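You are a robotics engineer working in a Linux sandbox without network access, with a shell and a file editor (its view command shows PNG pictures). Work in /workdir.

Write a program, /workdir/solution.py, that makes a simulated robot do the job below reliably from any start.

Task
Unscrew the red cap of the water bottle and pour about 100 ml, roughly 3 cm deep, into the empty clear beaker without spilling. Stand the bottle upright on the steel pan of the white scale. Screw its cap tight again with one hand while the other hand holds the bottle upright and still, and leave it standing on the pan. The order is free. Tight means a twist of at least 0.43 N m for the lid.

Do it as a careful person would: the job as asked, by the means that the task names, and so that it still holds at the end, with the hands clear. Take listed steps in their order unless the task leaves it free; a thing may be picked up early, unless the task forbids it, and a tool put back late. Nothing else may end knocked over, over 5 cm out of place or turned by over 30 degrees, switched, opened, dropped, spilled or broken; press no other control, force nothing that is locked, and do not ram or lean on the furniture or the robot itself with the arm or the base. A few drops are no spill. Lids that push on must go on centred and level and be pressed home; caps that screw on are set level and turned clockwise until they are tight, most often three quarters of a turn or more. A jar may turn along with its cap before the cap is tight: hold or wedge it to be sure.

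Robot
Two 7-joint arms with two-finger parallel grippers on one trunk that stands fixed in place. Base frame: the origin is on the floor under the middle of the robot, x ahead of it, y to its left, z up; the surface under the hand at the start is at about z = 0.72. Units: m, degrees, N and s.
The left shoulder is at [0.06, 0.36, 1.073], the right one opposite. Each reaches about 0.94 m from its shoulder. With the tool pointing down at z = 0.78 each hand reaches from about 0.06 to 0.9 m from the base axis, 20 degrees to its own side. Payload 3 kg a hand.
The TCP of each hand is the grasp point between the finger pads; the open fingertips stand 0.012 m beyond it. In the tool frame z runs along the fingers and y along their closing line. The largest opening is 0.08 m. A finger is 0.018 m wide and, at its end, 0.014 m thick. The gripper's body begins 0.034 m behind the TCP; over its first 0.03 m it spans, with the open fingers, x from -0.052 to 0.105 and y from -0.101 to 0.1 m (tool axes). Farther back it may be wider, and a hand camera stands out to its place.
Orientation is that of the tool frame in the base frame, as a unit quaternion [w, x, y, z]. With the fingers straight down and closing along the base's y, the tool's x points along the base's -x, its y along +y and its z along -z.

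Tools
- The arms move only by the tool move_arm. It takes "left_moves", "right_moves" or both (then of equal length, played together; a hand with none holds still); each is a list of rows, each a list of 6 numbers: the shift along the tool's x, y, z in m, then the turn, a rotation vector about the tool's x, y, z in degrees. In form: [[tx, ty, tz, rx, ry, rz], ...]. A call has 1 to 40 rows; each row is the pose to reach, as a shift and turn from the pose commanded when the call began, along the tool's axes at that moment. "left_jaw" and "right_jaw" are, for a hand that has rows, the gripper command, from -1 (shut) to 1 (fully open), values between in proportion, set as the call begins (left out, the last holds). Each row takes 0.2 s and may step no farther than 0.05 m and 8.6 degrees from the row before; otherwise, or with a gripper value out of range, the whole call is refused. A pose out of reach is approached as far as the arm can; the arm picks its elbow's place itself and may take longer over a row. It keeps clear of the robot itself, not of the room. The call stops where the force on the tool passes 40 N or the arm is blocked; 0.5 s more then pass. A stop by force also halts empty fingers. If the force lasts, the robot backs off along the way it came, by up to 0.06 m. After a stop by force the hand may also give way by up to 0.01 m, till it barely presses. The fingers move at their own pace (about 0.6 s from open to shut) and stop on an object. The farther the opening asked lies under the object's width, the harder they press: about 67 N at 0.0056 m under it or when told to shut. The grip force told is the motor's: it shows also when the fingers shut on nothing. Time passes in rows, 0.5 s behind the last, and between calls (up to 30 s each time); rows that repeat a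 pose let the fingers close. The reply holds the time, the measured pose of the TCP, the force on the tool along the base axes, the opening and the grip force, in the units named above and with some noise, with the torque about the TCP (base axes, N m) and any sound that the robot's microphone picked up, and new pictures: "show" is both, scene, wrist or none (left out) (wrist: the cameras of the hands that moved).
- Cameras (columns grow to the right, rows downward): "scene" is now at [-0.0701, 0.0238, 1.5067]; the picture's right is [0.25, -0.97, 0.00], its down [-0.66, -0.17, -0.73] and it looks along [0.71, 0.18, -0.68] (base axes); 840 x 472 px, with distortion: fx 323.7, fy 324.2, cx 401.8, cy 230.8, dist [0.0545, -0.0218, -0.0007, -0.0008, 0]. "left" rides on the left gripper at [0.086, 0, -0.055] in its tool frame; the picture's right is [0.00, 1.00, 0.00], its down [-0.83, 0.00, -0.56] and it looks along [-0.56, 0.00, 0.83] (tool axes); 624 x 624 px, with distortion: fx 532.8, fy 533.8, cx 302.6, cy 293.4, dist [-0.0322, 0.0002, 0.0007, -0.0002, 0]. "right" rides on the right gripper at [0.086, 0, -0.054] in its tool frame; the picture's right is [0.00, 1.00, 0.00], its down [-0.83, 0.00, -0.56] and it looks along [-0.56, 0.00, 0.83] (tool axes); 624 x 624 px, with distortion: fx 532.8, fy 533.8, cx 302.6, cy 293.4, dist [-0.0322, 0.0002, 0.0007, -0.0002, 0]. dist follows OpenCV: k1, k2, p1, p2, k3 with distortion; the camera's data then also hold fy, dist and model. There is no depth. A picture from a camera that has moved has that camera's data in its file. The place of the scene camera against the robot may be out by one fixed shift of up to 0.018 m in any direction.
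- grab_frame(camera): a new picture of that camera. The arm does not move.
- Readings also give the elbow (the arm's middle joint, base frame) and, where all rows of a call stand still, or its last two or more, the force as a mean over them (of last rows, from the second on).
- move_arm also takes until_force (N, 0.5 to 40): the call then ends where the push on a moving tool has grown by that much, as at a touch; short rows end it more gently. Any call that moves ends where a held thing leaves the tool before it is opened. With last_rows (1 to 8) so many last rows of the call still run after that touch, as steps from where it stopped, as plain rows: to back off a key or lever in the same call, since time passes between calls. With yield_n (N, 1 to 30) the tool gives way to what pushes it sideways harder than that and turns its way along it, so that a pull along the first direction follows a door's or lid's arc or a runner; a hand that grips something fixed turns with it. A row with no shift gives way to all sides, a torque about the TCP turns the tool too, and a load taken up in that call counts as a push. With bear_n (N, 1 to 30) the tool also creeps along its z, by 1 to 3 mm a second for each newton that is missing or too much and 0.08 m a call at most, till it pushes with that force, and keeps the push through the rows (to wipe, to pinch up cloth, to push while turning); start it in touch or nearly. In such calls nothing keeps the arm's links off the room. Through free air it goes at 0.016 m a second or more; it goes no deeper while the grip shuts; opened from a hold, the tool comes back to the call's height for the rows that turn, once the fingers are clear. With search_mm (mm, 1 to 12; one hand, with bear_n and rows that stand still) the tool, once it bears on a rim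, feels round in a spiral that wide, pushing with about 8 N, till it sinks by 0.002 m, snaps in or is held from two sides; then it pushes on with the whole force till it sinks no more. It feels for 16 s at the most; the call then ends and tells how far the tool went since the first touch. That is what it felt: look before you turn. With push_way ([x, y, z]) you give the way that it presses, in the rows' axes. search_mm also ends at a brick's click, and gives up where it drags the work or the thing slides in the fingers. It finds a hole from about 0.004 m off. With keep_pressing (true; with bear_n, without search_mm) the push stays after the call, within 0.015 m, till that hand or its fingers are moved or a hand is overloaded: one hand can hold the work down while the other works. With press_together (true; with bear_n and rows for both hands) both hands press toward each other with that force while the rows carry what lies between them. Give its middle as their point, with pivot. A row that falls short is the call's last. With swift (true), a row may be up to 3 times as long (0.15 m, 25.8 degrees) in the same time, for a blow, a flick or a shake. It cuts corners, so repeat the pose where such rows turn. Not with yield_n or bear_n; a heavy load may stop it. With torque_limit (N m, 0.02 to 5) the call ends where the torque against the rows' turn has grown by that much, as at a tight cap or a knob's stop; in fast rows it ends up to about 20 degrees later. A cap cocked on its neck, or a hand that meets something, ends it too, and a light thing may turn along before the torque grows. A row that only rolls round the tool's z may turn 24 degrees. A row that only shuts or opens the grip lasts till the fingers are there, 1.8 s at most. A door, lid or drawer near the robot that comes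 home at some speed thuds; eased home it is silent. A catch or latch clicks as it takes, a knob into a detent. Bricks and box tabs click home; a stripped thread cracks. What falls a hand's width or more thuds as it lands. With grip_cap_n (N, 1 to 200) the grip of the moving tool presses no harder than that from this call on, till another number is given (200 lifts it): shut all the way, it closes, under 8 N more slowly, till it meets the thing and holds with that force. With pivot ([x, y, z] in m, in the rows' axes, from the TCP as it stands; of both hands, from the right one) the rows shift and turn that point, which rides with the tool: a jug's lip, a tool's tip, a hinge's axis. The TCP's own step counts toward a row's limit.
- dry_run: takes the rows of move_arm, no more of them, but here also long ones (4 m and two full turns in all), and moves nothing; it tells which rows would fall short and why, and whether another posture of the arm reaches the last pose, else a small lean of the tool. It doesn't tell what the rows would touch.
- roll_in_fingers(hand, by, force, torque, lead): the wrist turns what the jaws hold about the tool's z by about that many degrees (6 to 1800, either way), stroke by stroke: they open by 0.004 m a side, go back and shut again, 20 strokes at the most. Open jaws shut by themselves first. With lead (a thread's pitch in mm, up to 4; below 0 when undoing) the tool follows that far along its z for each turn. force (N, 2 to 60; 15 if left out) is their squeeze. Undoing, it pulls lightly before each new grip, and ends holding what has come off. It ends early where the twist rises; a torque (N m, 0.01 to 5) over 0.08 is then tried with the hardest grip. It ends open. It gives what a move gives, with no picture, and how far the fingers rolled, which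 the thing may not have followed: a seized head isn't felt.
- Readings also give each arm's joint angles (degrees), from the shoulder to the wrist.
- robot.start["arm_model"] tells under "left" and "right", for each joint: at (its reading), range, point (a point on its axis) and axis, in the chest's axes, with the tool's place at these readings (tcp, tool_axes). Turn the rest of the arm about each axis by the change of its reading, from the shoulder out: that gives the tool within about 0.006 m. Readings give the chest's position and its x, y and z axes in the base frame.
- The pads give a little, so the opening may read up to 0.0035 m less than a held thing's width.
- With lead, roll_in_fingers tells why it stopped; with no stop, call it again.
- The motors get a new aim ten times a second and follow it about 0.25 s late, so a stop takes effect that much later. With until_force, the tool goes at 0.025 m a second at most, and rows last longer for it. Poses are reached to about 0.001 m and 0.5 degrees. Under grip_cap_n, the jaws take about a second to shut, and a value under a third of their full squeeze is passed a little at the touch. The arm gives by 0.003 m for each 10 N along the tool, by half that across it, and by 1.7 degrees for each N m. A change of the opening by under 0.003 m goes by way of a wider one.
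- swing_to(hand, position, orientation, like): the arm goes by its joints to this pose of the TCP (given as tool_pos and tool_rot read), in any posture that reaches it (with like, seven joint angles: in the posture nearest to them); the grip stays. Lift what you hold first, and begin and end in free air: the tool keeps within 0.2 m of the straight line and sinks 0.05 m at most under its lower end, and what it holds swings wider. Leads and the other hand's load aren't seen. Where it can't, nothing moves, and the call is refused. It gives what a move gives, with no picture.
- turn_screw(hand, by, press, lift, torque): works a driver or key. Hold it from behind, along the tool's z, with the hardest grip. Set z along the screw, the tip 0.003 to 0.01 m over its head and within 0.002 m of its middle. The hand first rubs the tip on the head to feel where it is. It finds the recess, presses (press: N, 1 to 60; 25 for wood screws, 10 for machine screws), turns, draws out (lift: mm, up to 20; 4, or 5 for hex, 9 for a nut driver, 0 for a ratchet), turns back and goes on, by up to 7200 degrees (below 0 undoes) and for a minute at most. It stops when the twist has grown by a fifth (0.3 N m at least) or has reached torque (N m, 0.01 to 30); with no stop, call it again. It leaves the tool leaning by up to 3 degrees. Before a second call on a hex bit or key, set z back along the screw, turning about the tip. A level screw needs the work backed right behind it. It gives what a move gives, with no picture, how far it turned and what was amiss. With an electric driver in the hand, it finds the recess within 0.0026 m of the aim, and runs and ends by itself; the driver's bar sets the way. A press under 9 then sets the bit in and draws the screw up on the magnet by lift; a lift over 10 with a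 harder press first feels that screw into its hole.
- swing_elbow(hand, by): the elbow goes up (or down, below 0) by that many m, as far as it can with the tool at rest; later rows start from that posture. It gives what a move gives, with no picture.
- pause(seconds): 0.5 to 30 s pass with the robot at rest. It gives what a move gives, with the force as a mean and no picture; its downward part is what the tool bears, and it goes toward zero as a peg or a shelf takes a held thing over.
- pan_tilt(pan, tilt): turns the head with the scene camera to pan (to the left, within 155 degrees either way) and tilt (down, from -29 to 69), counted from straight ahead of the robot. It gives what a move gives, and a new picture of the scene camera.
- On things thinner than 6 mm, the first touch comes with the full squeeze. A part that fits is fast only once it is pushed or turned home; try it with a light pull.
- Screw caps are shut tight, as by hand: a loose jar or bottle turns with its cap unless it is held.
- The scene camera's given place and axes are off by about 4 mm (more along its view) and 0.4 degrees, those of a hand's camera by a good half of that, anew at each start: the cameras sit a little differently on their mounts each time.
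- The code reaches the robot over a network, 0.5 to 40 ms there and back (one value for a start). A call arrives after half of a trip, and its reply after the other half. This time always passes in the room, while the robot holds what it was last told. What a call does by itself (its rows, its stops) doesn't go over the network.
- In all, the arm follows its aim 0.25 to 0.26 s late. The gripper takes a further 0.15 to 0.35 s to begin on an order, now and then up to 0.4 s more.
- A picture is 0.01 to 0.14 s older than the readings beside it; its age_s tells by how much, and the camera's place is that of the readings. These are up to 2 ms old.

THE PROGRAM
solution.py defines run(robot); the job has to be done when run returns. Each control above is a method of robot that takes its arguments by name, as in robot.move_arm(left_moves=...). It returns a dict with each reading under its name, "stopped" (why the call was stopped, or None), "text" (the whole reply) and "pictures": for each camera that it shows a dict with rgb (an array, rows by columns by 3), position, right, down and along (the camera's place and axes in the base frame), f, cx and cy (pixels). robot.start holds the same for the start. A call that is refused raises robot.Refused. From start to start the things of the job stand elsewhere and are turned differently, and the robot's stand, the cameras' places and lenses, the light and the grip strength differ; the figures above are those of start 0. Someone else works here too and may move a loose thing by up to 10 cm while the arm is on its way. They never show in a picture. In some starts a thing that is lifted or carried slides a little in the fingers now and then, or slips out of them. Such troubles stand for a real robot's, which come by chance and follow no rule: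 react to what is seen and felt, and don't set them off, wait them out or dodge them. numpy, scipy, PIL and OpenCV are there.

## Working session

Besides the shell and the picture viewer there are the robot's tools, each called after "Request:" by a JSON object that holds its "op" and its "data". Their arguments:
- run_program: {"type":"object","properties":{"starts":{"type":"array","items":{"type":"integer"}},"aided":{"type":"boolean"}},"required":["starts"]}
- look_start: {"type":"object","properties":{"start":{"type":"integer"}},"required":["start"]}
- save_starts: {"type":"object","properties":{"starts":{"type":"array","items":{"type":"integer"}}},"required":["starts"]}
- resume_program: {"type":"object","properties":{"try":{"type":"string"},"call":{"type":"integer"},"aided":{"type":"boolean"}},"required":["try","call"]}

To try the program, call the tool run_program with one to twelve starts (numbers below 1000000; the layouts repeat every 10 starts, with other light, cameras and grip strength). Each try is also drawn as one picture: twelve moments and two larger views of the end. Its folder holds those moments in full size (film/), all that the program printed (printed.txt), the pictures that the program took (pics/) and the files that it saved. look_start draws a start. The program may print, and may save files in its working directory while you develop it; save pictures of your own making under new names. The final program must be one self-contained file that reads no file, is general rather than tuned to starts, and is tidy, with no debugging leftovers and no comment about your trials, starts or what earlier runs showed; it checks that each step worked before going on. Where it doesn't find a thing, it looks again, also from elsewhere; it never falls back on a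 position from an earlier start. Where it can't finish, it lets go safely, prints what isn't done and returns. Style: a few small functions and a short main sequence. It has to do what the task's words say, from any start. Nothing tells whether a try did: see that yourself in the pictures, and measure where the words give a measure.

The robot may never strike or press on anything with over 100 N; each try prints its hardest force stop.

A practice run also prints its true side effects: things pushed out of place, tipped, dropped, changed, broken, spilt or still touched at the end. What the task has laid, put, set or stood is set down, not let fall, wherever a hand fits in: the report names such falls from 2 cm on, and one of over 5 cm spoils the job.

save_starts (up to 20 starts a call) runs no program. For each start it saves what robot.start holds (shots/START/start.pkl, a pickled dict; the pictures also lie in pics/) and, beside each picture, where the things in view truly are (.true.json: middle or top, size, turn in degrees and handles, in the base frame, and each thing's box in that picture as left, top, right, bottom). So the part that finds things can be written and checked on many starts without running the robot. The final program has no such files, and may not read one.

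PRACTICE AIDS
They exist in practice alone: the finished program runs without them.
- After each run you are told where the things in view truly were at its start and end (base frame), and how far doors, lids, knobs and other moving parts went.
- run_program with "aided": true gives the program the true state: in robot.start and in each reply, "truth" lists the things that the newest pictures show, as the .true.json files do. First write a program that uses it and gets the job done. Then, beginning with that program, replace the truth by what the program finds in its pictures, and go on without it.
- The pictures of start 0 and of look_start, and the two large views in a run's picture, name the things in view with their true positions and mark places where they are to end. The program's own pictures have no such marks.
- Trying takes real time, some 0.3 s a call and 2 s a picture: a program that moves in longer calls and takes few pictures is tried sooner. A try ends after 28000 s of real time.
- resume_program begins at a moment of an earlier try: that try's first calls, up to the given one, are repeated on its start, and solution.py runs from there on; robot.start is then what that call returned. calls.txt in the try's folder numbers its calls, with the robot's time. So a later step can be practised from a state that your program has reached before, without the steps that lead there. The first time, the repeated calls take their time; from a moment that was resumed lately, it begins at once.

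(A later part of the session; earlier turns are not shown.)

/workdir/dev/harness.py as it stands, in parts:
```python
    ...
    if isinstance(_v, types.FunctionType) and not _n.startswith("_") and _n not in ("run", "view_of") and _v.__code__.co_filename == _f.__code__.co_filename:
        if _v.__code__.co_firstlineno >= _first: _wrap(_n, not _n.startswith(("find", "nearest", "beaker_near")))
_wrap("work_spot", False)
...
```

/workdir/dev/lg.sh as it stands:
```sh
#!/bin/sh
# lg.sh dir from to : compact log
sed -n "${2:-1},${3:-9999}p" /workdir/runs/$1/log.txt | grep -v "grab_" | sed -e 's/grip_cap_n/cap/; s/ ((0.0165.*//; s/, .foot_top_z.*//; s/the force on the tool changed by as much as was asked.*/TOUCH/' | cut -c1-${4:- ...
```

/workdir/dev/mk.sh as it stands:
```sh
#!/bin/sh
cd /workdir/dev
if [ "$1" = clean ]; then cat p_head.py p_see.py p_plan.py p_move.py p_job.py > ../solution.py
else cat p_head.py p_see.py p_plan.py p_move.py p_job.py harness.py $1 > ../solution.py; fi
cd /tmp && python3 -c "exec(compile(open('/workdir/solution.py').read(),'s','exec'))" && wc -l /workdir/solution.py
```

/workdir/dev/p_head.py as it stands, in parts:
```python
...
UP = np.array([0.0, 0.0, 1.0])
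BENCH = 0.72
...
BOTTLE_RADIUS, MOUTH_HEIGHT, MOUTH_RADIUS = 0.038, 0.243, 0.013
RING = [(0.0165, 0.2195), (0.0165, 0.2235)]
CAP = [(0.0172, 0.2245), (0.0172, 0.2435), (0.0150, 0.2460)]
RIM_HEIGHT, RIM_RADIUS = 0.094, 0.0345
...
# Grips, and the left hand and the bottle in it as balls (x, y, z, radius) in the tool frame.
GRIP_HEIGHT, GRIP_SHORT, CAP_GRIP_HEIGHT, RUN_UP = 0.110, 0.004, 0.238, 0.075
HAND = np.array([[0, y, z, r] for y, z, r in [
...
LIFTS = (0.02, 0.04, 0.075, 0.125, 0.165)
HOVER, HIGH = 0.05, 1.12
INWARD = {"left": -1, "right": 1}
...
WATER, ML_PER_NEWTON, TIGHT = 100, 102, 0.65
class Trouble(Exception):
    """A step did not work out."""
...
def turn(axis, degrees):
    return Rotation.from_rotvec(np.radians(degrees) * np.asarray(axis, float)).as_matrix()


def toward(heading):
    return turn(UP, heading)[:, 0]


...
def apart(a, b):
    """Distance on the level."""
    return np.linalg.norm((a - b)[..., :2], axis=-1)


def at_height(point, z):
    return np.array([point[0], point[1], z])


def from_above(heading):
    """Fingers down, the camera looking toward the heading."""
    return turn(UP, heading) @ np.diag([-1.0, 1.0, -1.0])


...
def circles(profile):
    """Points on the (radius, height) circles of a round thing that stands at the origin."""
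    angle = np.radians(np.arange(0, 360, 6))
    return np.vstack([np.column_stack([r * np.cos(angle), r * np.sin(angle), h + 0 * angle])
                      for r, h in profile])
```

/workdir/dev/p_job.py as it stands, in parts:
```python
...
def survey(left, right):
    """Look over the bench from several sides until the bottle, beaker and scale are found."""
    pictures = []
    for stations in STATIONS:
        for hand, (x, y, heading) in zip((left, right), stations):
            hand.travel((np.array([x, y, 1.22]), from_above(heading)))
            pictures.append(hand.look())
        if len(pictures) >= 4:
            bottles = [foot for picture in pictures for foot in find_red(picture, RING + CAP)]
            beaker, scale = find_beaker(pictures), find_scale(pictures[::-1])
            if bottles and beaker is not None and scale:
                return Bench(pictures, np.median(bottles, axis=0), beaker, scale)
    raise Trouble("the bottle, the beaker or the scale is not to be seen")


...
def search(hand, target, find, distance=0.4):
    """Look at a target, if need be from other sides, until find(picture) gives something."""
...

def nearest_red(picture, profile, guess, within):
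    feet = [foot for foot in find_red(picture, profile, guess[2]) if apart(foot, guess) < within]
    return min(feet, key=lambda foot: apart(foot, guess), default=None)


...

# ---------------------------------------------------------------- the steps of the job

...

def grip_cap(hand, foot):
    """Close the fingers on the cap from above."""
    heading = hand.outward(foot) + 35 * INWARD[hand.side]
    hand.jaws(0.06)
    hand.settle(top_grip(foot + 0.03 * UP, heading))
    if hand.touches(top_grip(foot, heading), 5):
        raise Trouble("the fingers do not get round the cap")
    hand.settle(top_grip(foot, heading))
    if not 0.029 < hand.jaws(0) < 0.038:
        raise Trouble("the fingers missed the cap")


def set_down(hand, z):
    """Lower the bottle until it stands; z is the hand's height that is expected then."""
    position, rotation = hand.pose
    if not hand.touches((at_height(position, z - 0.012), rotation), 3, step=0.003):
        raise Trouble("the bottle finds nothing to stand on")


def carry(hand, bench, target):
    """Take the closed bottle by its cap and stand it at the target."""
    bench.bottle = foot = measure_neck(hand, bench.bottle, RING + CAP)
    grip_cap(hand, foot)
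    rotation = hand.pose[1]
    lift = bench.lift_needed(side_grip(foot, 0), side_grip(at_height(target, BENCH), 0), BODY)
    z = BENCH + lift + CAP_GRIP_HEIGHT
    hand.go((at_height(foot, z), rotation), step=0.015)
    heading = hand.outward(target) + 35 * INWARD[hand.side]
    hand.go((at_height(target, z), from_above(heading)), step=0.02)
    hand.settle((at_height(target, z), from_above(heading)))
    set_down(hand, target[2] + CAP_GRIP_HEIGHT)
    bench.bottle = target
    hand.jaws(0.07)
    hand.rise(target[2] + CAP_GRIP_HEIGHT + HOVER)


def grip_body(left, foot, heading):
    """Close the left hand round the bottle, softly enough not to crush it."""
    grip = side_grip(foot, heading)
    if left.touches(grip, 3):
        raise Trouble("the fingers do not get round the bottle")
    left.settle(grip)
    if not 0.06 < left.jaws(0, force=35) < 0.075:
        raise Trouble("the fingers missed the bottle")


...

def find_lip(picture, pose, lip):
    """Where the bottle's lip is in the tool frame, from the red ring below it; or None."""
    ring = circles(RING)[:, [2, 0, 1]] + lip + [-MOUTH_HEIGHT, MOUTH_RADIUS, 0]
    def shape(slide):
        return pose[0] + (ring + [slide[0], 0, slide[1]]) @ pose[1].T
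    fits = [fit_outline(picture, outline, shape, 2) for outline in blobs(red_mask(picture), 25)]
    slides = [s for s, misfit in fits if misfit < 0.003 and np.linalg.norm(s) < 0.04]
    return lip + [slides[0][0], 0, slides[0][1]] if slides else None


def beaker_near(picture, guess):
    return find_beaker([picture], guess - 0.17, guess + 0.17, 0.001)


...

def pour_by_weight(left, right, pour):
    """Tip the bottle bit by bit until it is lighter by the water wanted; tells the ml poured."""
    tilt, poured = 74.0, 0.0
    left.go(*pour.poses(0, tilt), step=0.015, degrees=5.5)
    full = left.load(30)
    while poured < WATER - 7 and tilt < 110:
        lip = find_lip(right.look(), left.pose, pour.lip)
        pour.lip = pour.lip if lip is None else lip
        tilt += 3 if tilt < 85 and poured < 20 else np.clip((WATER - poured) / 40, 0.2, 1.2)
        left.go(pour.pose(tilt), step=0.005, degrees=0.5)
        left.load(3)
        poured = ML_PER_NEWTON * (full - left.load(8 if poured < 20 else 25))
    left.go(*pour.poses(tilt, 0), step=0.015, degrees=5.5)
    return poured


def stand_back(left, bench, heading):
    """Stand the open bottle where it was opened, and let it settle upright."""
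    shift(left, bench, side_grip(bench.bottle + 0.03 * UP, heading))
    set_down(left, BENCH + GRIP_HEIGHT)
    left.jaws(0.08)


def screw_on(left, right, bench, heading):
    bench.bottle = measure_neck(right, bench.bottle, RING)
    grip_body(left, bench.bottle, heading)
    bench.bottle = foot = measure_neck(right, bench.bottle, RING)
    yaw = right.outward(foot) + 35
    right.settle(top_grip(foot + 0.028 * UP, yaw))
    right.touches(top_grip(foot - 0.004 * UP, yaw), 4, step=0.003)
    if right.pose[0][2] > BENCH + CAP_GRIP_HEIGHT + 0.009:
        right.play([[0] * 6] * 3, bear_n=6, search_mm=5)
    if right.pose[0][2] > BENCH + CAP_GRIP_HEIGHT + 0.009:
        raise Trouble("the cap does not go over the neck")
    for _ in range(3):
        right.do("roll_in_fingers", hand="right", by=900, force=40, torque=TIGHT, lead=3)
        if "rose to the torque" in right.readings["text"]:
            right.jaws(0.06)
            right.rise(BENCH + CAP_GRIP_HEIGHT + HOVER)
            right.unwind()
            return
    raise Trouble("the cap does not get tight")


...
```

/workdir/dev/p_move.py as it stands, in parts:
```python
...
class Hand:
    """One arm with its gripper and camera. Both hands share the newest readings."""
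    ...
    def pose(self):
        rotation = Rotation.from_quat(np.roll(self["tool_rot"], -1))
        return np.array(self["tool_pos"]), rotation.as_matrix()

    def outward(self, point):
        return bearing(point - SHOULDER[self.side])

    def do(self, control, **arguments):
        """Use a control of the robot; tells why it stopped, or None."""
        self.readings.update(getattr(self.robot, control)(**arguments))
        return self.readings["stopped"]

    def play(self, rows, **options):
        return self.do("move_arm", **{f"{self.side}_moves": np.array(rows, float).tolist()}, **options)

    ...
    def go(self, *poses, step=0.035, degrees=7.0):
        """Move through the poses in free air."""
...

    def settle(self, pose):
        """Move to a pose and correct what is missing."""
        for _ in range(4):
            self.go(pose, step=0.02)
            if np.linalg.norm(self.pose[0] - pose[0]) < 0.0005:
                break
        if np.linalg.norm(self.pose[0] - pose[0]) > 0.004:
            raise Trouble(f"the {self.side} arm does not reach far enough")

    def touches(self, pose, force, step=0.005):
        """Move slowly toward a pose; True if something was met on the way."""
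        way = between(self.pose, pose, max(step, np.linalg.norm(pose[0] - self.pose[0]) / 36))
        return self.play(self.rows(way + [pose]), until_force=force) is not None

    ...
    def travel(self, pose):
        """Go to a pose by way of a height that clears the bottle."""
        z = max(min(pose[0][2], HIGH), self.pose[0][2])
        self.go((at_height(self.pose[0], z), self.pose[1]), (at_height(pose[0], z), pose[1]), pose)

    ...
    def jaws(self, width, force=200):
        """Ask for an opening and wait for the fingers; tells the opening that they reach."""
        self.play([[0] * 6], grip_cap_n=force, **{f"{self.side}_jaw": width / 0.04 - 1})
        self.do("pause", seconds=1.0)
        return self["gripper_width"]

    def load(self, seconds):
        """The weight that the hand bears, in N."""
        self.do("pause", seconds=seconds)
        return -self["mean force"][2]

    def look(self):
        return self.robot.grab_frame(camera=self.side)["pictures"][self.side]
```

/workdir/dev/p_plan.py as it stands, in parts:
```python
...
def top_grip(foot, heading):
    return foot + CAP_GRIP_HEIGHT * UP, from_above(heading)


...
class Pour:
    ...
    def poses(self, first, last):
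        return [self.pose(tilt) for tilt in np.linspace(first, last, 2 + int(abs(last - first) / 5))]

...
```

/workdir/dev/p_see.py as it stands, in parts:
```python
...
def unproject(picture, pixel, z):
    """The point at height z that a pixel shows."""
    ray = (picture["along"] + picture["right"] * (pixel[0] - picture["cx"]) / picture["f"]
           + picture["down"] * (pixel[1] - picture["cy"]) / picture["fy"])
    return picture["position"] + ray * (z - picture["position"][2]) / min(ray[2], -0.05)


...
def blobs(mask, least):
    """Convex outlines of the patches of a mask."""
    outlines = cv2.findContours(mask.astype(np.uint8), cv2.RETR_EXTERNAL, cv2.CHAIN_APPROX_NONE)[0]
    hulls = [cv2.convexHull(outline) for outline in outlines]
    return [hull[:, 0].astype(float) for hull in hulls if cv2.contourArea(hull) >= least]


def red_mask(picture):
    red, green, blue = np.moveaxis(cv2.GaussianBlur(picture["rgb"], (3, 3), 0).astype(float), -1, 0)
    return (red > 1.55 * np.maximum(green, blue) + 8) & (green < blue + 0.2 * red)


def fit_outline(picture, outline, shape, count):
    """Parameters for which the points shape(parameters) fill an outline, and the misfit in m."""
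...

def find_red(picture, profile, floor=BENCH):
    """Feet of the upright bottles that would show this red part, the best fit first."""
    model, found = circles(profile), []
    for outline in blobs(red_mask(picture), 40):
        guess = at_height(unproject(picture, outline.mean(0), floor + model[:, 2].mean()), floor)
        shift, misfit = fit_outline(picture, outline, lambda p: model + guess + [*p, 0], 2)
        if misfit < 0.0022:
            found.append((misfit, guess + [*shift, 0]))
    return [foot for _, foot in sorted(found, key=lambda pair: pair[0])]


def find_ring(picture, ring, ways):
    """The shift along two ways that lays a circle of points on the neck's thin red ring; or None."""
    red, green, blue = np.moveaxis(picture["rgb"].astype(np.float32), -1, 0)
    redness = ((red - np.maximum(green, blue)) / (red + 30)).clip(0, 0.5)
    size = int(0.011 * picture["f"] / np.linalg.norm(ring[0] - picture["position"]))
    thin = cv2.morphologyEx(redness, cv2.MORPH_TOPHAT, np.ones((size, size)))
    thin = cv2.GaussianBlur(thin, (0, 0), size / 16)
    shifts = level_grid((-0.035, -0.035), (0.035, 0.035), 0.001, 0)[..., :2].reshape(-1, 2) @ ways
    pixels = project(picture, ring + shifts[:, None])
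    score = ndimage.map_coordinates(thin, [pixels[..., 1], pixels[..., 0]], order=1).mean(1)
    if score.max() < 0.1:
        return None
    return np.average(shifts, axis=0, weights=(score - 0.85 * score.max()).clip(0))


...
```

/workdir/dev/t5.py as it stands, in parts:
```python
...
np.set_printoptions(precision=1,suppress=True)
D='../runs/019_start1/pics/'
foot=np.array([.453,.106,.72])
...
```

```bash
cd /workdir/dev; cat > e7.py <<'E'
def _run(robot):
    rd=dict(robot.start); left=Hand(robot,'left',rd); right=Hand(robot,'right',rd); h=right
    def true(n): return np.array([t for t in rd['truth'] if t['name']==n][0]['centre'])
    def jaw(w,f,n=5): h.play([[0]*6]*n,grip_cap_n=f,right_jaw=w/0.04-1); return h['gripper_width']
    jaw(0.046,200)
    for dz,dx,f in ((0,0,200),(0.005,0,200),(0.009,0,200),(-0.005,0,200),(0,0.0055,200),(0,0,20)):
        out=[]
        for yaw in range(70,102,2):
            foot=at_height(true('lid'),BENCH+dz)+dx*toward(yaw)
            h.go(top_grip(foot,yaw)); c=true('lid')
            w=jaw(0,f,8); jaw(0.046,200); F=np.array(h['wrist_force'])@h.pose[1]; o=(true('lid')-c)@h.pose[1]
            out.append(f'{w*1e3:.1f}')
            if abs(F[1])>2 or abs(o[1])>0.003:
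                out[-1]+=f'*({F[1]:.0f}N {o[1]*1e3:.0f}mm)'
                jaw(0.07,200,8); F=np.array(h['wrist_force'])@h.pose[1]; jaw(0.046,200)
                if abs(F[1])>2: print(dz,dx,f,*out,'stuck'); return
        print(dz,dx,f,*out)
E
./mk.sh e7.py
```

```text
791 /workdir/solution.py
```

Request:
{"op": "resume_program", "data": {"try": "019_start1", "call": 43, "aided": true}}

```text
start 1: the program ran to its end; ended at 133 s after 26 calls; force stops 0; side effects: water bottle is still touched; picture: runs/021_start1/film.png
truly, at the start (base frame, m): deionised water bottle middle [0.452, 0.107, 0.841], turned 133.0 degrees; lab beaker middle [0.628, 0.016, 0.767], turned -100.0 degrees; top of the scale pan top [0.54, -0.258, 0.76], turned -175.0 degrees; lid middle [0.452, 0.107, 0.955], turned 133.0 degrees; scale pan middle [0.54, -0.258, 0.757], slid to 0.0002 (shut 0.0, open 0.004); scale tare button middle [0.478, -0.153, 0.759], slid to -0.0 (shut 0.0, open 0.004); counting scale middle [0.537, -0.228, 0.738], turned -175.0 degrees
truly, at the end (base frame, m): deionised water bottle middle [0.451, 0.106, 0.842], turned 134.0 degrees; lab beaker middle [0.628, 0.016, 0.767], turned -100.0 degrees; top of the scale pan top [0.54, -0.258, 0.76], turned -175.0 degrees; lid middle [0.454, 0.104, 0.956], turned 134.0 degrees; scale tare button middle [0.478, -0.153, 0.759], slid to -0.0 (shut 0.0, open 0.004); counting scale middle [0.537, -0.228, 0.738], turned -175.0 degrees; stock bin middle [0.665, 0.405, 0.782], turned -90.0 degrees; scale pan middle [0.54, -0.258, 0.757], slid to 0.0002 (shut 0.0, open 0.004); relay middle [0.72, 0.377, 0.739], turned -76.0 degrees; circuit board middle [0.843, -0.01, 0.784], turned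 -90.0 degrees
truly, parts that move: scale pan slides from 0 (shut) to 4 (open) mm: 0.2 at the start, 0.2 to 0.2 on the way, 0.2 at the end; scale tare button slides from 0 (shut) to 4 (open) mm: -0 at the start, -0 to -0 on the way, -0 at the end
0 0 200 33.7 33.9 33.8 33.3*(5N -5mm) 33.6 33.3 33.3*(5N -4mm) stuck
```

```bash
cd /workdir; dev/lg.sh 021_start1 1 200 170 | tail -32
```

```text
6 t94 move_ R=8 cap=200 R_jaw=-1 r[0.4511,0.1077,0.9573] F[0.25,-0.03,-0.06] w0.0339 q[50,18,0,112,0,50,-21]
7 t96 move_ R=5 cap=200 R_jaw=0.15 r[0.4511,0.1077,0.9573] F[0.13,0.13,0.07] w0.0457 q[50,18,0,112,0,50,-21]
8 t97 move_ R=3 r[0.4512,0.1069,0.9583] F[0.11,0.14,-0.01] w0.0457 q[50,18,0,112,0,50,-24]
9 t100 move_ R=8 cap=200 R_jaw=-1 r[0.4511,0.1066,0.9584] F[-0.04,0.24,-0.06] w0.0338 q[50,18,0,112,0,50,-24]
10 t102 move_ R=5 cap=200 R_jaw=0.15 r[0.4503,0.1069,0.9584] F[-0.08,-0.04,-0.01] w0.0454 q[50,18,0,112,0,50,-24]
      TRUE lid [0.452 0.106 0.956] {'yaw': 133.0, 'tilt': 0
11 t103 move_ R=3 r[0.4524,0.1057,0.9579] F[-0.12,0.16,-0.09] w0.0454 q[49,18,0,113,0,50,-26]
12 t105 move_ R=8 cap=200 R_jaw=-1 r[0.4523,0.1058,0.9581] F[-0.69,0.24,0.25] w0.0333 q[49,17,0,113,0,49,-26]
13 t107 move_ R=5 cap=200 R_jaw=0.15 r[0.4508,0.1063,0.9583] F[-4.19,-0.23,0.73] w0.0461 q[50,18,0,113,0,50,-26]
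      TRUE ter bottle [0.453 0.106 0.842] {'yaw': 134.0, 'tilt': 2
      TRUE lid [0.457 0.105 0.956] {'yaw': 134.0, 'tilt': 2
14 t110 move_ R=8 cap=200 R_jaw=0.75 r[0.4508,0.1064,0.9583] F[-1.05,0.03,0.18] w0.0701 q[50,18,0,113,0,50,-26]
      TRUE ter bottle [0.451 0.106 0.842] {'yaw': 134.0, 'tilt': 2
      TRUE lid [0.454 0.105 0.956] {'yaw': 134.0, 'tilt': 2
15 t112 move_ R=5 cap=200 R_jaw=0.15 r[0.4508,0.1064,0.9583] F[-0.05,-0.07,0.04] w0.0462 q[50,18,0,113,0,50,-26]
16 t113 move_ R=3 r[0.4559,0.1044,0.9576] F[0.1,-0.11,0.1] w0.0462 q[49,18,1,112,0,50,-29]
17 t116 move_ R=8 cap=200 R_jaw=-1 r[0.4557,0.1052,0.9577] F[-2.37,0.12,0.31] w0.0336 q[48,18,1,112,0,50,-29]
18 t117 move_ R=5 cap=200 R_jaw=0.15 r[0.4561,0.1047,0.9578] F[-0.42,0.14,0.25] w0.0466 q[49,18,1,112,0,50,-29]
19 t118 move_ R=3 r[0.4544,0.1049,0.9578] F[-0.03,0.14,-0.24] w0.0466 q[49,18,1,112,0,50,-30]
20 t121 move_ R=8 cap=200 R_jaw=-1 r[0.4542,0.105,0.9579] F[-0.63,0.23,-0.03] w0.0333 q[49,18,1,112,0,50,-30]
21 t123 move_ R=5 cap=200 R_jaw=0.15 r[0.4543,0.105,0.9578] F[-0.08,0.08,0.11] w0.0465 q[49,18,1,112,0,50,-30]
22 t124 move_ R=3 r[0.4542,0.1051,0.9593] F[-0.08,0.12,0.09] w0.0465 q[48,18,1,112,0,50,-32]
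23 t126 move_ R=8 cap=200 R_jaw=-1 r[0.454,0.1051,0.9588] F[-0.93,-0.01,-0.09] w0.0333 q[48,18,2,112,0,50,-32]
24 t128 move_ R=5 cap=200 R_jaw=0.15 r[0.4519,0.1057,0.9585] F[-4.17,0.21,-0.19] w0.046 q[48,18,1,113,0,50,-32]
      TRUE ter bottle [0.453 0.106 0.842] {'yaw': 134.0, 'tilt': 2
      TRUE lid [0.458 0.105 0.956] {'yaw': 134.0, 'tilt': 2
25 t131 move_ R=8 cap=200 R_jaw=0.75 r[0.4468,0.1073,0.9582] F[-10.3,0.0,0.82] w0.0689 q[49,17,2,113,-1,50,-31]
      TRUE ter bottle [0.456 0.107 0.843] {'yaw': 134.0, 'tilt': 4
      TRUE lid [0.464 0.105 0.957] {'yaw': 134.0, 'tilt': 4
26 t133 move_ R=5 cap=200 R_jaw=0.15 r[0.4518,0.1056,0.9582] F[-0.97,-0.07,-0.06] w0.0459 q[48,18,2,112,-1,50,-32]
      TRUE ter bottle [0.451 0.106 0.842] {'yaw': 134.0, 'tilt': 2
      TRUE lid [0.454 0.104 0.956] {'yaw': 134.0, 'tilt': 2
```

```bash
cd /workdir/dev; cat > e7.py <<'E'
def _run(robot):
    rd=dict(robot.start); left=Hand(robot,'left',rd); right=Hand(robot,'right',rd); h=right
    def true(n): return np.array([t for t in rd['truth'] if t['name']==n][0]['centre'])
    def jaw(w,f,n=5): h.play([[0]*6]*n,grip_cap_n=f,right_jaw=w/0.04-1); return h['gripper_width']
    jaw(0.046,200)
    for dz,dx,f in ((0.009,0,200),(0.005,0,200),(0,0.0055,200),(0,0,15),(-0.005,0,200)):
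        out=[]
        for yaw in range(70,106,2):
            foot=at_height(true('lid'),BENCH+dz)+dx*toward(yaw)
            h.go(top_grip(foot,yaw)); c=true('lid')
            w=jaw(0,f,8); jaw(0.046,200); F=np.array(h['wrist_force'])@h.pose[1]; o=(true('lid')-c)@h.pose[1]
            out.append(f'{w*1e3:.1f}')
            for k in range(4):
                if abs(F[1])<2: break
                out[-1]+='*'
                jaw(0.07,200,8); jaw(0.046,200); F=np.array(h['wrist_force'])@h.pose[1]
            else: print(dz,dx,f,*out,'stuck'); return
        print(dz,dx,f,*out)
E
./mk.sh e7.py
```

```text
792 /workdir/solution.py
```

Request:
{"op": "resume_program", "data": {"try": "019_start1", "call": 43, "aided": true}}

```text
start 1: the program ran to its end; ended at 622 s after 283 calls; force stops 0; side effects: water bottle is still touched; picture: runs/022_start1/film.png
truly, at the start (base frame, m): deionised water bottle middle [0.452, 0.107, 0.841], turned 133.0 degrees; lab beaker middle [0.628, 0.016, 0.767], turned -100.0 degrees; top of the scale pan top [0.54, -0.258, 0.76], turned -175.0 degrees; lid middle [0.452, 0.107, 0.955], turned 133.0 degrees; scale pan middle [0.54, -0.258, 0.757], slid to 0.0002 (shut 0.0, open 0.004); scale tare button middle [0.478, -0.153, 0.759], slid to -0.0 (shut 0.0, open 0.004); counting scale middle [0.537, -0.228, 0.738], turned -175.0 degrees
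truly, at the end (base frame, m): deionised water bottle middle [0.452, 0.107, 0.842], turned 134.0 degrees; lab beaker middle [0.628, 0.016, 0.767], turned -100.0 degrees; top of the scale pan top [0.54, -0.258, 0.76], turned -175.0 degrees; lid middle [0.453, 0.108, 0.956], turned 134.0 degrees; scale tare button middle [0.478, -0.153, 0.759], slid to -0.0 (shut 0.0, open 0.004); counting scale middle [0.537, -0.228, 0.738], turned -175.0 degrees; stock bin middle [0.665, 0.405, 0.782], turned -90.0 degrees; scale pan middle [0.54, -0.258, 0.757], slid to 0.0002 (shut 0.0, open 0.004); relay middle [0.72, 0.377, 0.739], turned -76.0 degrees; circuit board middle [0.843, -0.01, 0.784], turned -90.0 degrees
truly, parts that move: scale pan slides from 0 (shut) to 4 (open) mm: 0.2 at the start, 0.2 to 0.2 on the way, 0.2 at the end; scale tare button slides from 0 (shut) to 4 (open) mm: -0 at the start, -0 to -0 on the way, -0 at the end
0.009 0 200 33.4 33.4 33.3 33.4 33.2 33.2 32.9 33.0 33.0 33.3 33.4 33.3 33.4 33.4 33.2 33.1 33.3 33.3
0.005 0 200 33.4 33.6 33.6 33.4 33.2 33.4 33.1 33.2 33.2 33.2 33.6 33.6 33.8 33.5 33.6 33.7 33.3 33.1
0 0.0055 200 33.8 33.7 33.6 33.5 33.2 33.0 32.9 33.0* 33.3 33.4* 33.5* 33.9 33.5* 33.7 33.7* 33.7 33.8 33.5*
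0 0 15 34.4 34.5 34.4 34.0 34.0 33.6 33.7 33.6 33.7 34.2 34.1 33.8 34.3 34.4 34.3 34.3 34.1 34.2
-0.005 0 200 33.9 34.0 33.9 33.4 33.6 33.3 33.5 33.2 33.6 33.5 33.6 33.7 33.9 33.9 33.6 33.8 33.9 33.4
```

```bash
cd /workdir/dev; sed -i 's/for dz,dx,f in .*/for dz,dx,f in [(z,0.0055,200) for z in (-0.006,-0.004,-0.002,0.002,0.004,0.006)]+[(0,0.0055,25),(0,0.0055,15)]:/' e7.py; ./mk.sh e7.py
```

```text
792 /workdir/solution.py
```

Request:
{"op": "resume_program", "data": {"try": "019_start1", "call": 43, "aided": true}}

```text
start 1: the program ran to its end; ended at 912 s after 435 calls; force stops 0; side effects: water bottle is still touched; picture: runs/023_start1/film.png
truly, at the start (base frame, m): deionised water bottle middle [0.452, 0.107, 0.841], turned 133.0 degrees; lab beaker middle [0.628, 0.016, 0.767], turned -100.0 degrees; top of the scale pan top [0.54, -0.258, 0.76], turned -175.0 degrees; lid middle [0.452, 0.107, 0.955], turned 133.0 degrees; scale pan middle [0.54, -0.258, 0.757], slid to 0.0002 (shut 0.0, open 0.004); scale tare button middle [0.478, -0.153, 0.759], slid to -0.0 (shut 0.0, open 0.004); counting scale middle [0.537, -0.228, 0.738], turned -175.0 degrees
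truly, at the end (base frame, m): deionised water bottle middle [0.451, 0.107, 0.842], turned 134.0 degrees; lab beaker middle [0.628, 0.016, 0.767], turned -100.0 degrees; top of the scale pan top [0.54, -0.258, 0.76], turned -175.0 degrees; lid middle [0.45, 0.108, 0.956], turned 134.0 degrees; scale tare button middle [0.478, -0.153, 0.759], slid to -0.0 (shut 0.0, open 0.004); counting scale middle [0.537, -0.228, 0.738], turned -175.0 degrees; stock bin middle [0.665, 0.405, 0.782], turned -90.0 degrees; scale pan middle [0.54, -0.258, 0.757], slid to 0.0002 (shut 0.0, open 0.004); relay middle [0.72, 0.377, 0.739], turned -76.0 degrees; circuit board middle [0.843, -0.01, 0.784], turned -90.0 degrees
truly, parts that move: scale pan slides from 0 (shut) to 4 (open) mm: 0.2 at the start, 0.2 to 0.2 on the way, 0.2 at the end; scale tare button slides from 0 (shut) to 4 (open) mm: -0 at the start, -0 to -0 on the way, -0 at the end
-0.006 0.0055 200 33.8 33.3 33.4 33.5 33.1 33.1 33.2 33.1 33.3 33.4 33.5 33.4 33.6 33.6 33.5 33.7 33.2 33.2
-0.004 0.0055 200 33.6 33.6 33.7 33.6 33.1 33.2 33.1 33.0 33.0 33.5 33.4 33.7 33.8 33.8 33.9 33.5 33.0 33.2
-0.002 0.0055 200 33.4 33.6 33.7 33.4 33.3 33.3 33.1 33.3 33.1 33.1 33.3 33.7 33.8 33.8 33.5 33.2 33.4 33.3
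0.002 0.0055 200 33.7 33.6 33.5 33.7 33.4 33.3 33.2 33.2 33.4 33.5 33.5 33.9 33.9 33.7 33.7 33.6 33.6 33.7
0.004 0.0055 200 33.6 33.7 33.4 33.5 33.1 33.0 33.3 33.3 33.1 33.1 33.8 33.6 33.8 33.6 33.5 33.4 33.3 33.4
0.006 0.0055 200 33.4 33.3 33.4 33.3 33.4 32.9 33.0 33.0 33.2 33.4 33.4 33.5 33.7 33.4 33.4 33.3 33.5 33.3
0 0.0055 25 34.0 34.1 34.3 33.8 33.9 33.7* 33.8 34.0 33.8 33.9 34.2 34.1 34.2 34.1 34.3 34.1 34.2 33.5
0 0.0055 15 34.5 34.2 34.2 34.0 34.1 33.9 33.8 33.7 33.7 33.8 34.3 34.1 34.4 34.2 34.4 34.2 34.2 34.1
```

```bash
cd /workdir/runs; stat -c '%y %n' 019_start1/solution.py 019_start1/film.png 018_start0/film.png 017_start0/film.png 016_start0/film.png 015_start0/film.png 014_start*/film.png 013_start*/film.png 02[0-3]*/film.png | cut -c12-19,36-; head -12 019_start1/calls.txt | cut -c1-150
```

```text
18:25:41 019_start1/solution.py
00:00:00 019_start1/film.png
00:00:00 018_start0/film.png
00:00:00 017_start0/film.png
00:00:00 016_start0/film.png
00:00:00 015_start0/film.png
00:00:00 014_start0/film.png
00:00:00 014_start1/film.png
00:00:00 013_start10/film.png
00:00:00 013_start11/film.png
00:00:00 013_start12/film.png
00:00:00 013_start13/film.png
00:00:00 013_start14/film.png
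00:00:00 013_start15/film.png
00:00:00 013_start16/film.png
00:00:00 013_start17/film.png
00:00:00 013_start18/film.png
00:00:00 013_start19/film.png
00:00:00 020_start1/film.png
00:00:00 021_start1/film.png
00:00:00 022_start1/film.png
00:00:00 023_start1/film.png
1 2.7 s move_arm
2 2.7 s grab_frame
3 5.9 s move_arm
4 5.9 s grab_frame
5 9.8 s move_arm
6 9.8 s grab_frame
7 13.8 s move_arm
8 13.8 s grab_frame
9 21.7 s move_arm
10 29.2 s swing_to
11 30.0 s move_arm
12 31.5 s pause
```

```bash
cd /workdir/runs; for d in 015_start0 017_start0 019_start1 022_start1 023_start1; do echo $d $(stat -c '%y' $d/solution.py $d/log.txt | cut -c12-19); done; nproc; uptime
```

```text
015_start0 18:12:27 18:14:36
017_start0 18:18:30 18:22:27
019_start1 18:25:41 18:47:45
022_start1 19:03:05 19:20:12
023_start1 19:22:25 19:51:35
2
 19:53:59 up  3:10,  0 users,  load average: 0.32, 0.11, 0.03
```

```bash
cd /workdir/runs; for d in 013_start*; do echo $d $(stat -c '%y' $d/solution.py $d/survey.pkl | cut -c12-21); done; ls -l --time-style=full-iso 019_start1/pics/*.png | awk '{print substr($7,1,8),$9}' | tr '\n' ' ' | sed 's#019_start1/pics/##g'
```

```text
013_start10 17:58:33.5 17:58:54.0
013_start11 17:58:32.3 17:58:53.0
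013_start12 17:59:04.2 17:59:24.6
013_start13 17:58:35.5 17:58:54.7
013_start14 17:58:37.4 17:58:58.4
013_start15 17:59:05.0 17:59:24.7
013_start16 17:59:35.8 17:59:54.0
013_start17 17:59:04.6 17:59:23.7
013_start18 17:59:03.7 17:59:22.8
013_start19 17:59:35.0 17:59:53.4
00:00:00 000_left.png 00:00:00 000_right.png 00:00:00 000_scene.png 00:00:00 002_left.png 00:00:00 005_right.png 00:00:00 007_left.png 00:00:00 010_right.png 00:00:00 022_right.png 00:00:00 025_right.png 00:00:00 041_right.png 00:00:00 043_right.png 00:00:00 066_right.png 00:00:00 068_right.png 00:00:00 073_right.png 00:00:00 078_right.png 00:00:00 083_right.png 00:00:00 088_right.png 00:00:00 093_right.png 00:00:00 098_right.png 00:00:00 103_right.png 00:00:00 107_right.png 00:00:00 113_right.png 00:00:00 124_right.png 00:00:00 127_right.png 00:00:00 129_right.png 00:00:00 131_right.png 00:00:00 133_right.png 00:00:00 135_right.png 00:00:00 137_right.png 
```

```bash
cd /workdir/dev; python3 - <<'E'
h=open('p_head.py').read()
h=h.replace("0.110, 0.004, 0.238, 0.075","0.110, 0.004, 0.234, 0.075")
h=h.replace("HOVER, HIGH = 0.05, 1.12","HOVER, HIGH = 0.055, 1.12")
h=h.replace('''RING = [(0.0165, 0.2195), (0.0165, 0.2235)]
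CAP = [(0.0172, 0.2245), (0.0172, 0.2435), (0.0150, 0.2460)]''','''RING = [(0.0158, 0.2225)]
CAP = [(0.0165, 0.2195), (0.0172, 0.2245), (0.0172, 0.2435), (0.0150, 0.2460)]''')
open('p_head.py','w').write(h)

s=open('p_see.py').read()
a=s.index('def find_red'); b=s.index('def find_ring')
s=s[:a]+'''def find_caps(picture, floor=BENCH):
    """Feet of the closed, upright bottles that the red patches of a picture could belong to."""
    cap, feet = circles(CAP), []
    for outline in blobs(red_mask(picture), 40):
        guess = at_height(unproject(picture, outline.mean(0), floor + cap[:, 2].mean()), floor)
        shift, misfit = fit_outline(picture, outline, lambda p: cap + guess + [*p, 0], 2)
        if misfit < 0.0022:
            feet.append(guess + [*shift, 0])
    return feet


'''+s[b:]
open('p_see.py','w').write(s)

m=open('p_move.py').read()
a=m.index('    def settle'); b=m.index('    def touches')
m=m[:a]+'''    def settle(self, pose):
        """Move to a pose and correct what is missing."""
        for _ in range(3):
            if np.linalg.norm(self.pose[0] - pose[0]) < 0.0008:
                break
            self.go(pose, step=0.02)
        if np.linalg.norm(self.pose[0] - pose[0]) > 0.004:
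            raise Trouble(f"the {self.side} arm does not reach far enough")

'''+m[b:]
m=m.replace('''        self.play([[0] * 6], grip_cap_n=force, **{f"{self.side}_jaw": width / 0.04 - 1})
        self.do("pause", seconds=1.0)
''','''        self.play([[0] * 6] * (4 if width else 9), grip_cap_n=force,
                  **{f"{self.side}_jaw": width / 0.04 - 1})
''')
open('p_move.py','w').write(m)

j=open('p_job.py').read()
j=j.replace("find_red(picture, RING + CAP)","find_caps(picture)")
a=j.index('def nearest_red'); b=j.index('# ---------------------------------------------------------------- the steps')
j=j[:a]+'''def closed_bottle(picture, guess):
    feet = [foot for foot in find_caps(picture, guess[2]) if apart(foot, guess) < 0.2]
    return min(feet, key=lambda foot: apart(foot, guess), default=None)


def open_bottle(picture, guess):
    shift = find_ring(picture, guess + circles(RING), np.eye(3)[:2])
    return None if shift is None else guess + shift


def measure_neck(hand, guess, find):
    """The bottle's foot, from two close views whose camera errors cancel; the hand ends above it."""
    for _ in range(4):
        middle = hand.outward(guess) + 35 * INWARD[hand.side]
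        feet, turns = [], []
        for heading in middle - 45, middle + 45:
            hand.travel(top_grip(guess + HOVER * UP, heading))
            feet.append(find(hand.look(), guess))
            turns.append(turn(UP, heading)[:2, :2])
        if all(foot is not None and apart(foot, guess) < 0.02 for foot in feet):
            error = np.linalg.solve(turns[0] - turns[1], (feet[0] - feet[1])[:2])
            if np.linalg.norm(error) < 0.009:
                return feet[0] - [*turns[0] @ error, 0]
        guess = search(hand, guess + 0.23 * UP, lambda picture: find(picture, guess), 0.3)
    raise Trouble("the bottle's neck cannot be made out")


'''+j[b:]
j=j.replace("RING + CAP)","closed_bottle)").replace("bench.bottle, RING)","bench.bottle, open_bottle)")
a=j.index('def grip_cap'); b=j.index('def set_down')
j=j[:a]+'''def grip_cap(hand, foot):
    """Close the fingers on the cap from above."""
    heading = hand.outward(foot) + 35 * INWARD[hand.side]
    hand.go(top_grip(foot + 0.03 * UP, heading))
    if hand.touches(top_grip(foot, heading), 5):
        raise Trouble("the fingers do not get round the cap")
    hand.settle(top_grip(foot, heading))
    if not 0.029 < hand.jaws(0, force=22) < 0.038:
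        raise Trouble("the fingers missed the cap")


'''+j[b:]
j=j.replace('''    hand.settle((at_height(target, z), from_above(heading)))
''','')
j=j.replace('''    if not 0.06 < left.jaws(0, force=35) < 0.075:''','''    if not 0.06 < left.jaws(0, force=35) < 0.076:''')
a=j.index('def find_lip'); b=j.index('def beaker_near')
j=j[:a]+'''def find_lip(picture, pose, lip):
    """Where the bottle's lip is in the tool frame, from the red ring behind it."""
    ring = circles(RING)[:, [2, 0, 1]] + lip + [-MOUTH_HEIGHT, MOUTH_RADIUS, 0]
    shift = find_ring(picture, pose[0] + ring @ pose[1].T, pose[1].T[[0, 2]])
    if shift is None:
        raise Trouble("the bottle's mouth is not to be seen")
    return lip + shift @ pose[1]


'''+j[b:]
a=j.index('def pour_by_weight'); b=j.index('def stand_back')
j=j[:a]+'''def pour_by_weight(left, right, pour):
    """Tip the bottle bit by bit until it is lighter by the water wanted; tells the ml poured."""
    full, poured = left.load(14), 0.0
    tilt = np.interp(full, [3.3, 5.0], [85, 60])
    left.go(*pour.poses(0, tilt), step=0.015, degrees=5.5)
    while poured < WATER - 8 and tilt < 110:
        pour.lip = find_lip(right.look(), left.pose, pour.lip)
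        tilt += np.clip((WATER - poured) / 35, 0.2, 2.1)
        left.go(pour.pose(tilt), step=0.005, degrees=0.5)
        left.load(2.5)
        poured = ML_PER_NEWTON * (full - left.load(4 if poured < 20 else 10))
    left.go(*pour.poses(tilt, 0), step=0.015, degrees=5.5)
    return poured


'''+j[b:]
j=j.replace("BENCH + CAP_GRIP_HEIGHT + 0.009","BENCH + CAP_GRIP_HEIGHT + 0.009").replace("right.settle(top_grip(foot + 0.028 * UP, yaw))","right.settle(top_grip(foot + 0.026 * UP, yaw))")
open('p_job.py','w').write(j)
s=open('harness.py').read()
s=s.replace('("find", "nearest", "beaker_near")','("find", "closed_", "open_", "beaker_near")')
open('harness.py','w').write(s)
E
./mk.sh
```

```text
775 /workdir/solution.py
```

Request:
{"op": "run_program", "data": {"starts": [20,22,28,29], "aided": true}}

```text
start 20: the program ran to its end; ended at 339 s after 111 calls; force stops 0; side effects: none; picture: runs/024_start20/film.png
truly, at the start (base frame, m): deionised water bottle middle [0.548, 0.213, 0.841], turned 55.0 degrees; lab beaker middle [0.543, 0.015, 0.767], turned 141.0 degrees; top of the scale pan top [0.489, -0.196, 0.76], turned 95.0 degrees; lid middle [0.548, 0.213, 0.955], turned 55.0 degrees; scale tare button middle [0.594, -0.134, 0.759], slid to -0.0 (shut 0.0, open 0.004); scale pan middle [0.489, -0.196, 0.757], slid to 0.0002 (shut 0.0, open 0.004); counting scale middle [0.519, -0.193, 0.738], turned 95.0 degrees; circuit board middle [0.747, 0.04, 0.784], turned -90.0 degrees; circuit board middle [0.787, 0.04, 0.784], turned -90.0 degrees
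truly, at the end (base frame, m): deionised water bottle middle [0.491, -0.194, 0.881], turned 12.0 degrees; lab beaker middle [0.543, 0.015, 0.767], turned 141.0 degrees; top of the scale pan top [0.489, -0.196, 0.76], turned 95.0 degrees; lid middle [0.491, -0.194, 0.995], turned -82.0 degrees; scale pan middle [0.489, -0.196, 0.757], slid to 0.0005 (shut 0.0, open 0.004); scale tare button middle [0.594, -0.134, 0.759], slid to -0.0 (shut 0.0, open 0.004); counting scale middle [0.519, -0.193, 0.738], turned 95.0 degrees; relay middle [0.623, -0.368, 0.738], turned -90.0 degrees
truly, parts that move: scale tare button slides from 0 (shut) to 4 (open) mm: -0 at the start, -0 to -0 on the way, -0 at the end; scale pan slides from 0 (shut) to 4 (open) mm: 0.2 at the start, 0.2 to 0.5 on the way, 0.5 at the end
Done: about 102 ml poured.

start 22: the program ran to its end; ended at 340 s after 111 calls; force stops 0; side effects: none; picture: runs/024_start22/film.png
truly, at the start (base frame, m): deionised water bottle middle [0.572, 0.374, 0.841], turned -101.0 degrees; lab beaker middle [0.788, 0.154, 0.767], turned -15.0 degrees; top of the scale pan top [0.693, -0.005, 0.76], turned -79.0 degrees; lid middle [0.572, 0.374, 0.955], turned -101.0 degrees; scale tare button middle [0.595, -0.077, 0.759], slid to -0.0 (shut 0.0, open 0.004); scale pan middle [0.693, -0.005, 0.757], slid to 0.0002 (shut 0.0, open 0.004); counting scale middle [0.664, -0.011, 0.738], turned -79.0 degrees
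truly, at the end (base frame, m): deionised water bottle middle [0.692, -0.009, 0.881], turned -145.0 degrees; lab beaker middle [0.788, 0.154, 0.767], turned -15.0 degrees; top of the scale pan top [0.693, -0.005, 0.76], turned -79.0 degrees; lid middle [0.692, -0.009, 0.995], turned 128.0 degrees; scale pan middle [0.693, -0.005, 0.757], slid to 0.0005 (shut 0.0, open 0.004); scale tare button middle [0.595, -0.077, 0.759], slid to -0.0 (shut 0.0, open 0.004); counting scale middle [0.664, -0.011, 0.738], turned -79.0 degrees; circuit board middle [0.885, 0.176, 0.784], turned -90.0 degrees; relay middle [0.761, -0.232, 0.738], turned -90.0 degrees
truly, parts that move: scale tare button slides from 0 (shut) to 4 (open) mm: -0 at the start, -0 to -0 on the way, -0 at the end; scale pan slides from 0 (shut) to 4 (open) mm: 0.2 at the start, 0.2 to 0.5 on the way, 0.5 at the end
Done: about 116 ml poured.

start 28: the program ran to its end; ended at 339 s after 111 calls; force stops 0; side effects: none; picture: runs/024_start28/film.png
truly, at the start (base frame, m): deionised water bottle middle [0.572, 0.213, 0.841], turned 66.0 degrees; lab beaker middle [0.84, 0.059, 0.767], turned -148.0 degrees; top of the scale pan top [0.784, -0.191, 0.76], turned -108.0 degrees; lid middle [0.572, 0.213, 0.955], turned 66.0 degrees
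truly, at the end (base frame, m): deionised water bottle middle [0.782, -0.191, 0.881], turned 22.0 degrees; lab beaker middle [0.84, 0.059, 0.767], turned -148.0 degrees; top of the scale pan top [0.784, -0.191, 0.76], turned -108.0 degrees; lid middle [0.782, -0.191, 0.995], turned -80.0 degrees; scale pan middle [0.784, -0.191, 0.757], slid to 0.0005 (shut 0.0, open 0.004); scale tare button middle [0.664, -0.205, 0.759], slid to -0.0 (shut 0.0, open 0.004); counting scale middle [0.756, -0.181, 0.738], turned -108.0 degrees; relay middle [0.813, -0.368, 0.738], turned -90.0 degrees; circuit board middle [0.937, 0.04, 0.784], turned -90.0 degrees
truly, parts that move: scale tare button slides from 0 (shut) to 4 (open) mm: -0 at the start, -0 to -0 on the way, -0 at the end; scale pan slides from 0 (shut) to 4 (open) mm: 0.2 at the start, 0.2 to 0.5 on the way, 0.5 at the end
Done: about 100 ml poured.

start 29: the program ran to its end; ended at 374 s after 121 calls; force stops 0; side effects: none; picture: runs/024_start29/film.png
truly, at the start (base frame, m): deionised water bottle middle [0.715, 0.212, 0.841], turned -115.0 degrees; lab beaker middle [0.413, 0.118, 0.767], turned -10.0 degrees; top of the scale pan top [0.527, -0.192, 0.76], turned -68.0 degrees; lid middle [0.715, 0.212, 0.955], turned -115.0 degrees; stock bin middle [0.665, 0.455, 0.782], turned -90.0 degrees; relay middle [0.64, 0.429, 0.739], turned -92.0 degrees; relay middle [0.635, 0.483, 0.739], turned -100.0 degrees; relay middle [0.72, 0.427, 0.739], turned -76.0 degrees; circuit board middle [0.643, 0.04, 0.784], turned -90.0 degrees; circuit board middle [0.683, 0.04, 0.784], turned -90.0 degrees; scale pan middle [0.527, -0.192, 0.757], slid to 0.0002 (shut 0.0, open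 0.004); relay middle [0.715, 0.481, 0.739], turned -84.0 degrees
truly, at the end (base frame, m): deionised water bottle middle [0.526, -0.196, 0.881], turned -166.0 degrees; lab beaker middle [0.413, 0.118, 0.767], turned -10.0 degrees; top of the scale pan top [0.527, -0.192, 0.76], turned -68.0 degrees; lid middle [0.527, -0.196, 0.995], turned 114.0 degrees; scale pan middle [0.527, -0.192, 0.757], slid to 0.0004 (shut 0.0, open 0.004); scale tare button middle [0.445, -0.282, 0.759], slid to -0.0 (shut 0.0, open 0.004); counting scale middle [0.499, -0.203, 0.738], turned -68.0 degrees; relay middle [0.519, -0.368, 0.738], turned -90.0 degrees; circuit board middle [0.643, 0.04, 0.784], turned -90.0 degrees; relay middle [0.73, -0.168, 0.737], turned -90.0 degrees; circuit board middle [0.728, -0.22, 0.73], turned -90.0 degrees; circuit board middle [0.683, 0.04, 0.784], turned -90.0 degrees
truly, parts that move: scale pan slides from 0 (shut) to 4 (open) mm: 0.2 at the start, 0.2 to 0.4 on the way, 0.4 at the end; scale tare button slides from 0 (shut) to 4 (open) mm: -0 at the start, -0 to -0 on the way, -0 at the end
Done: about 131 ml poured.
```

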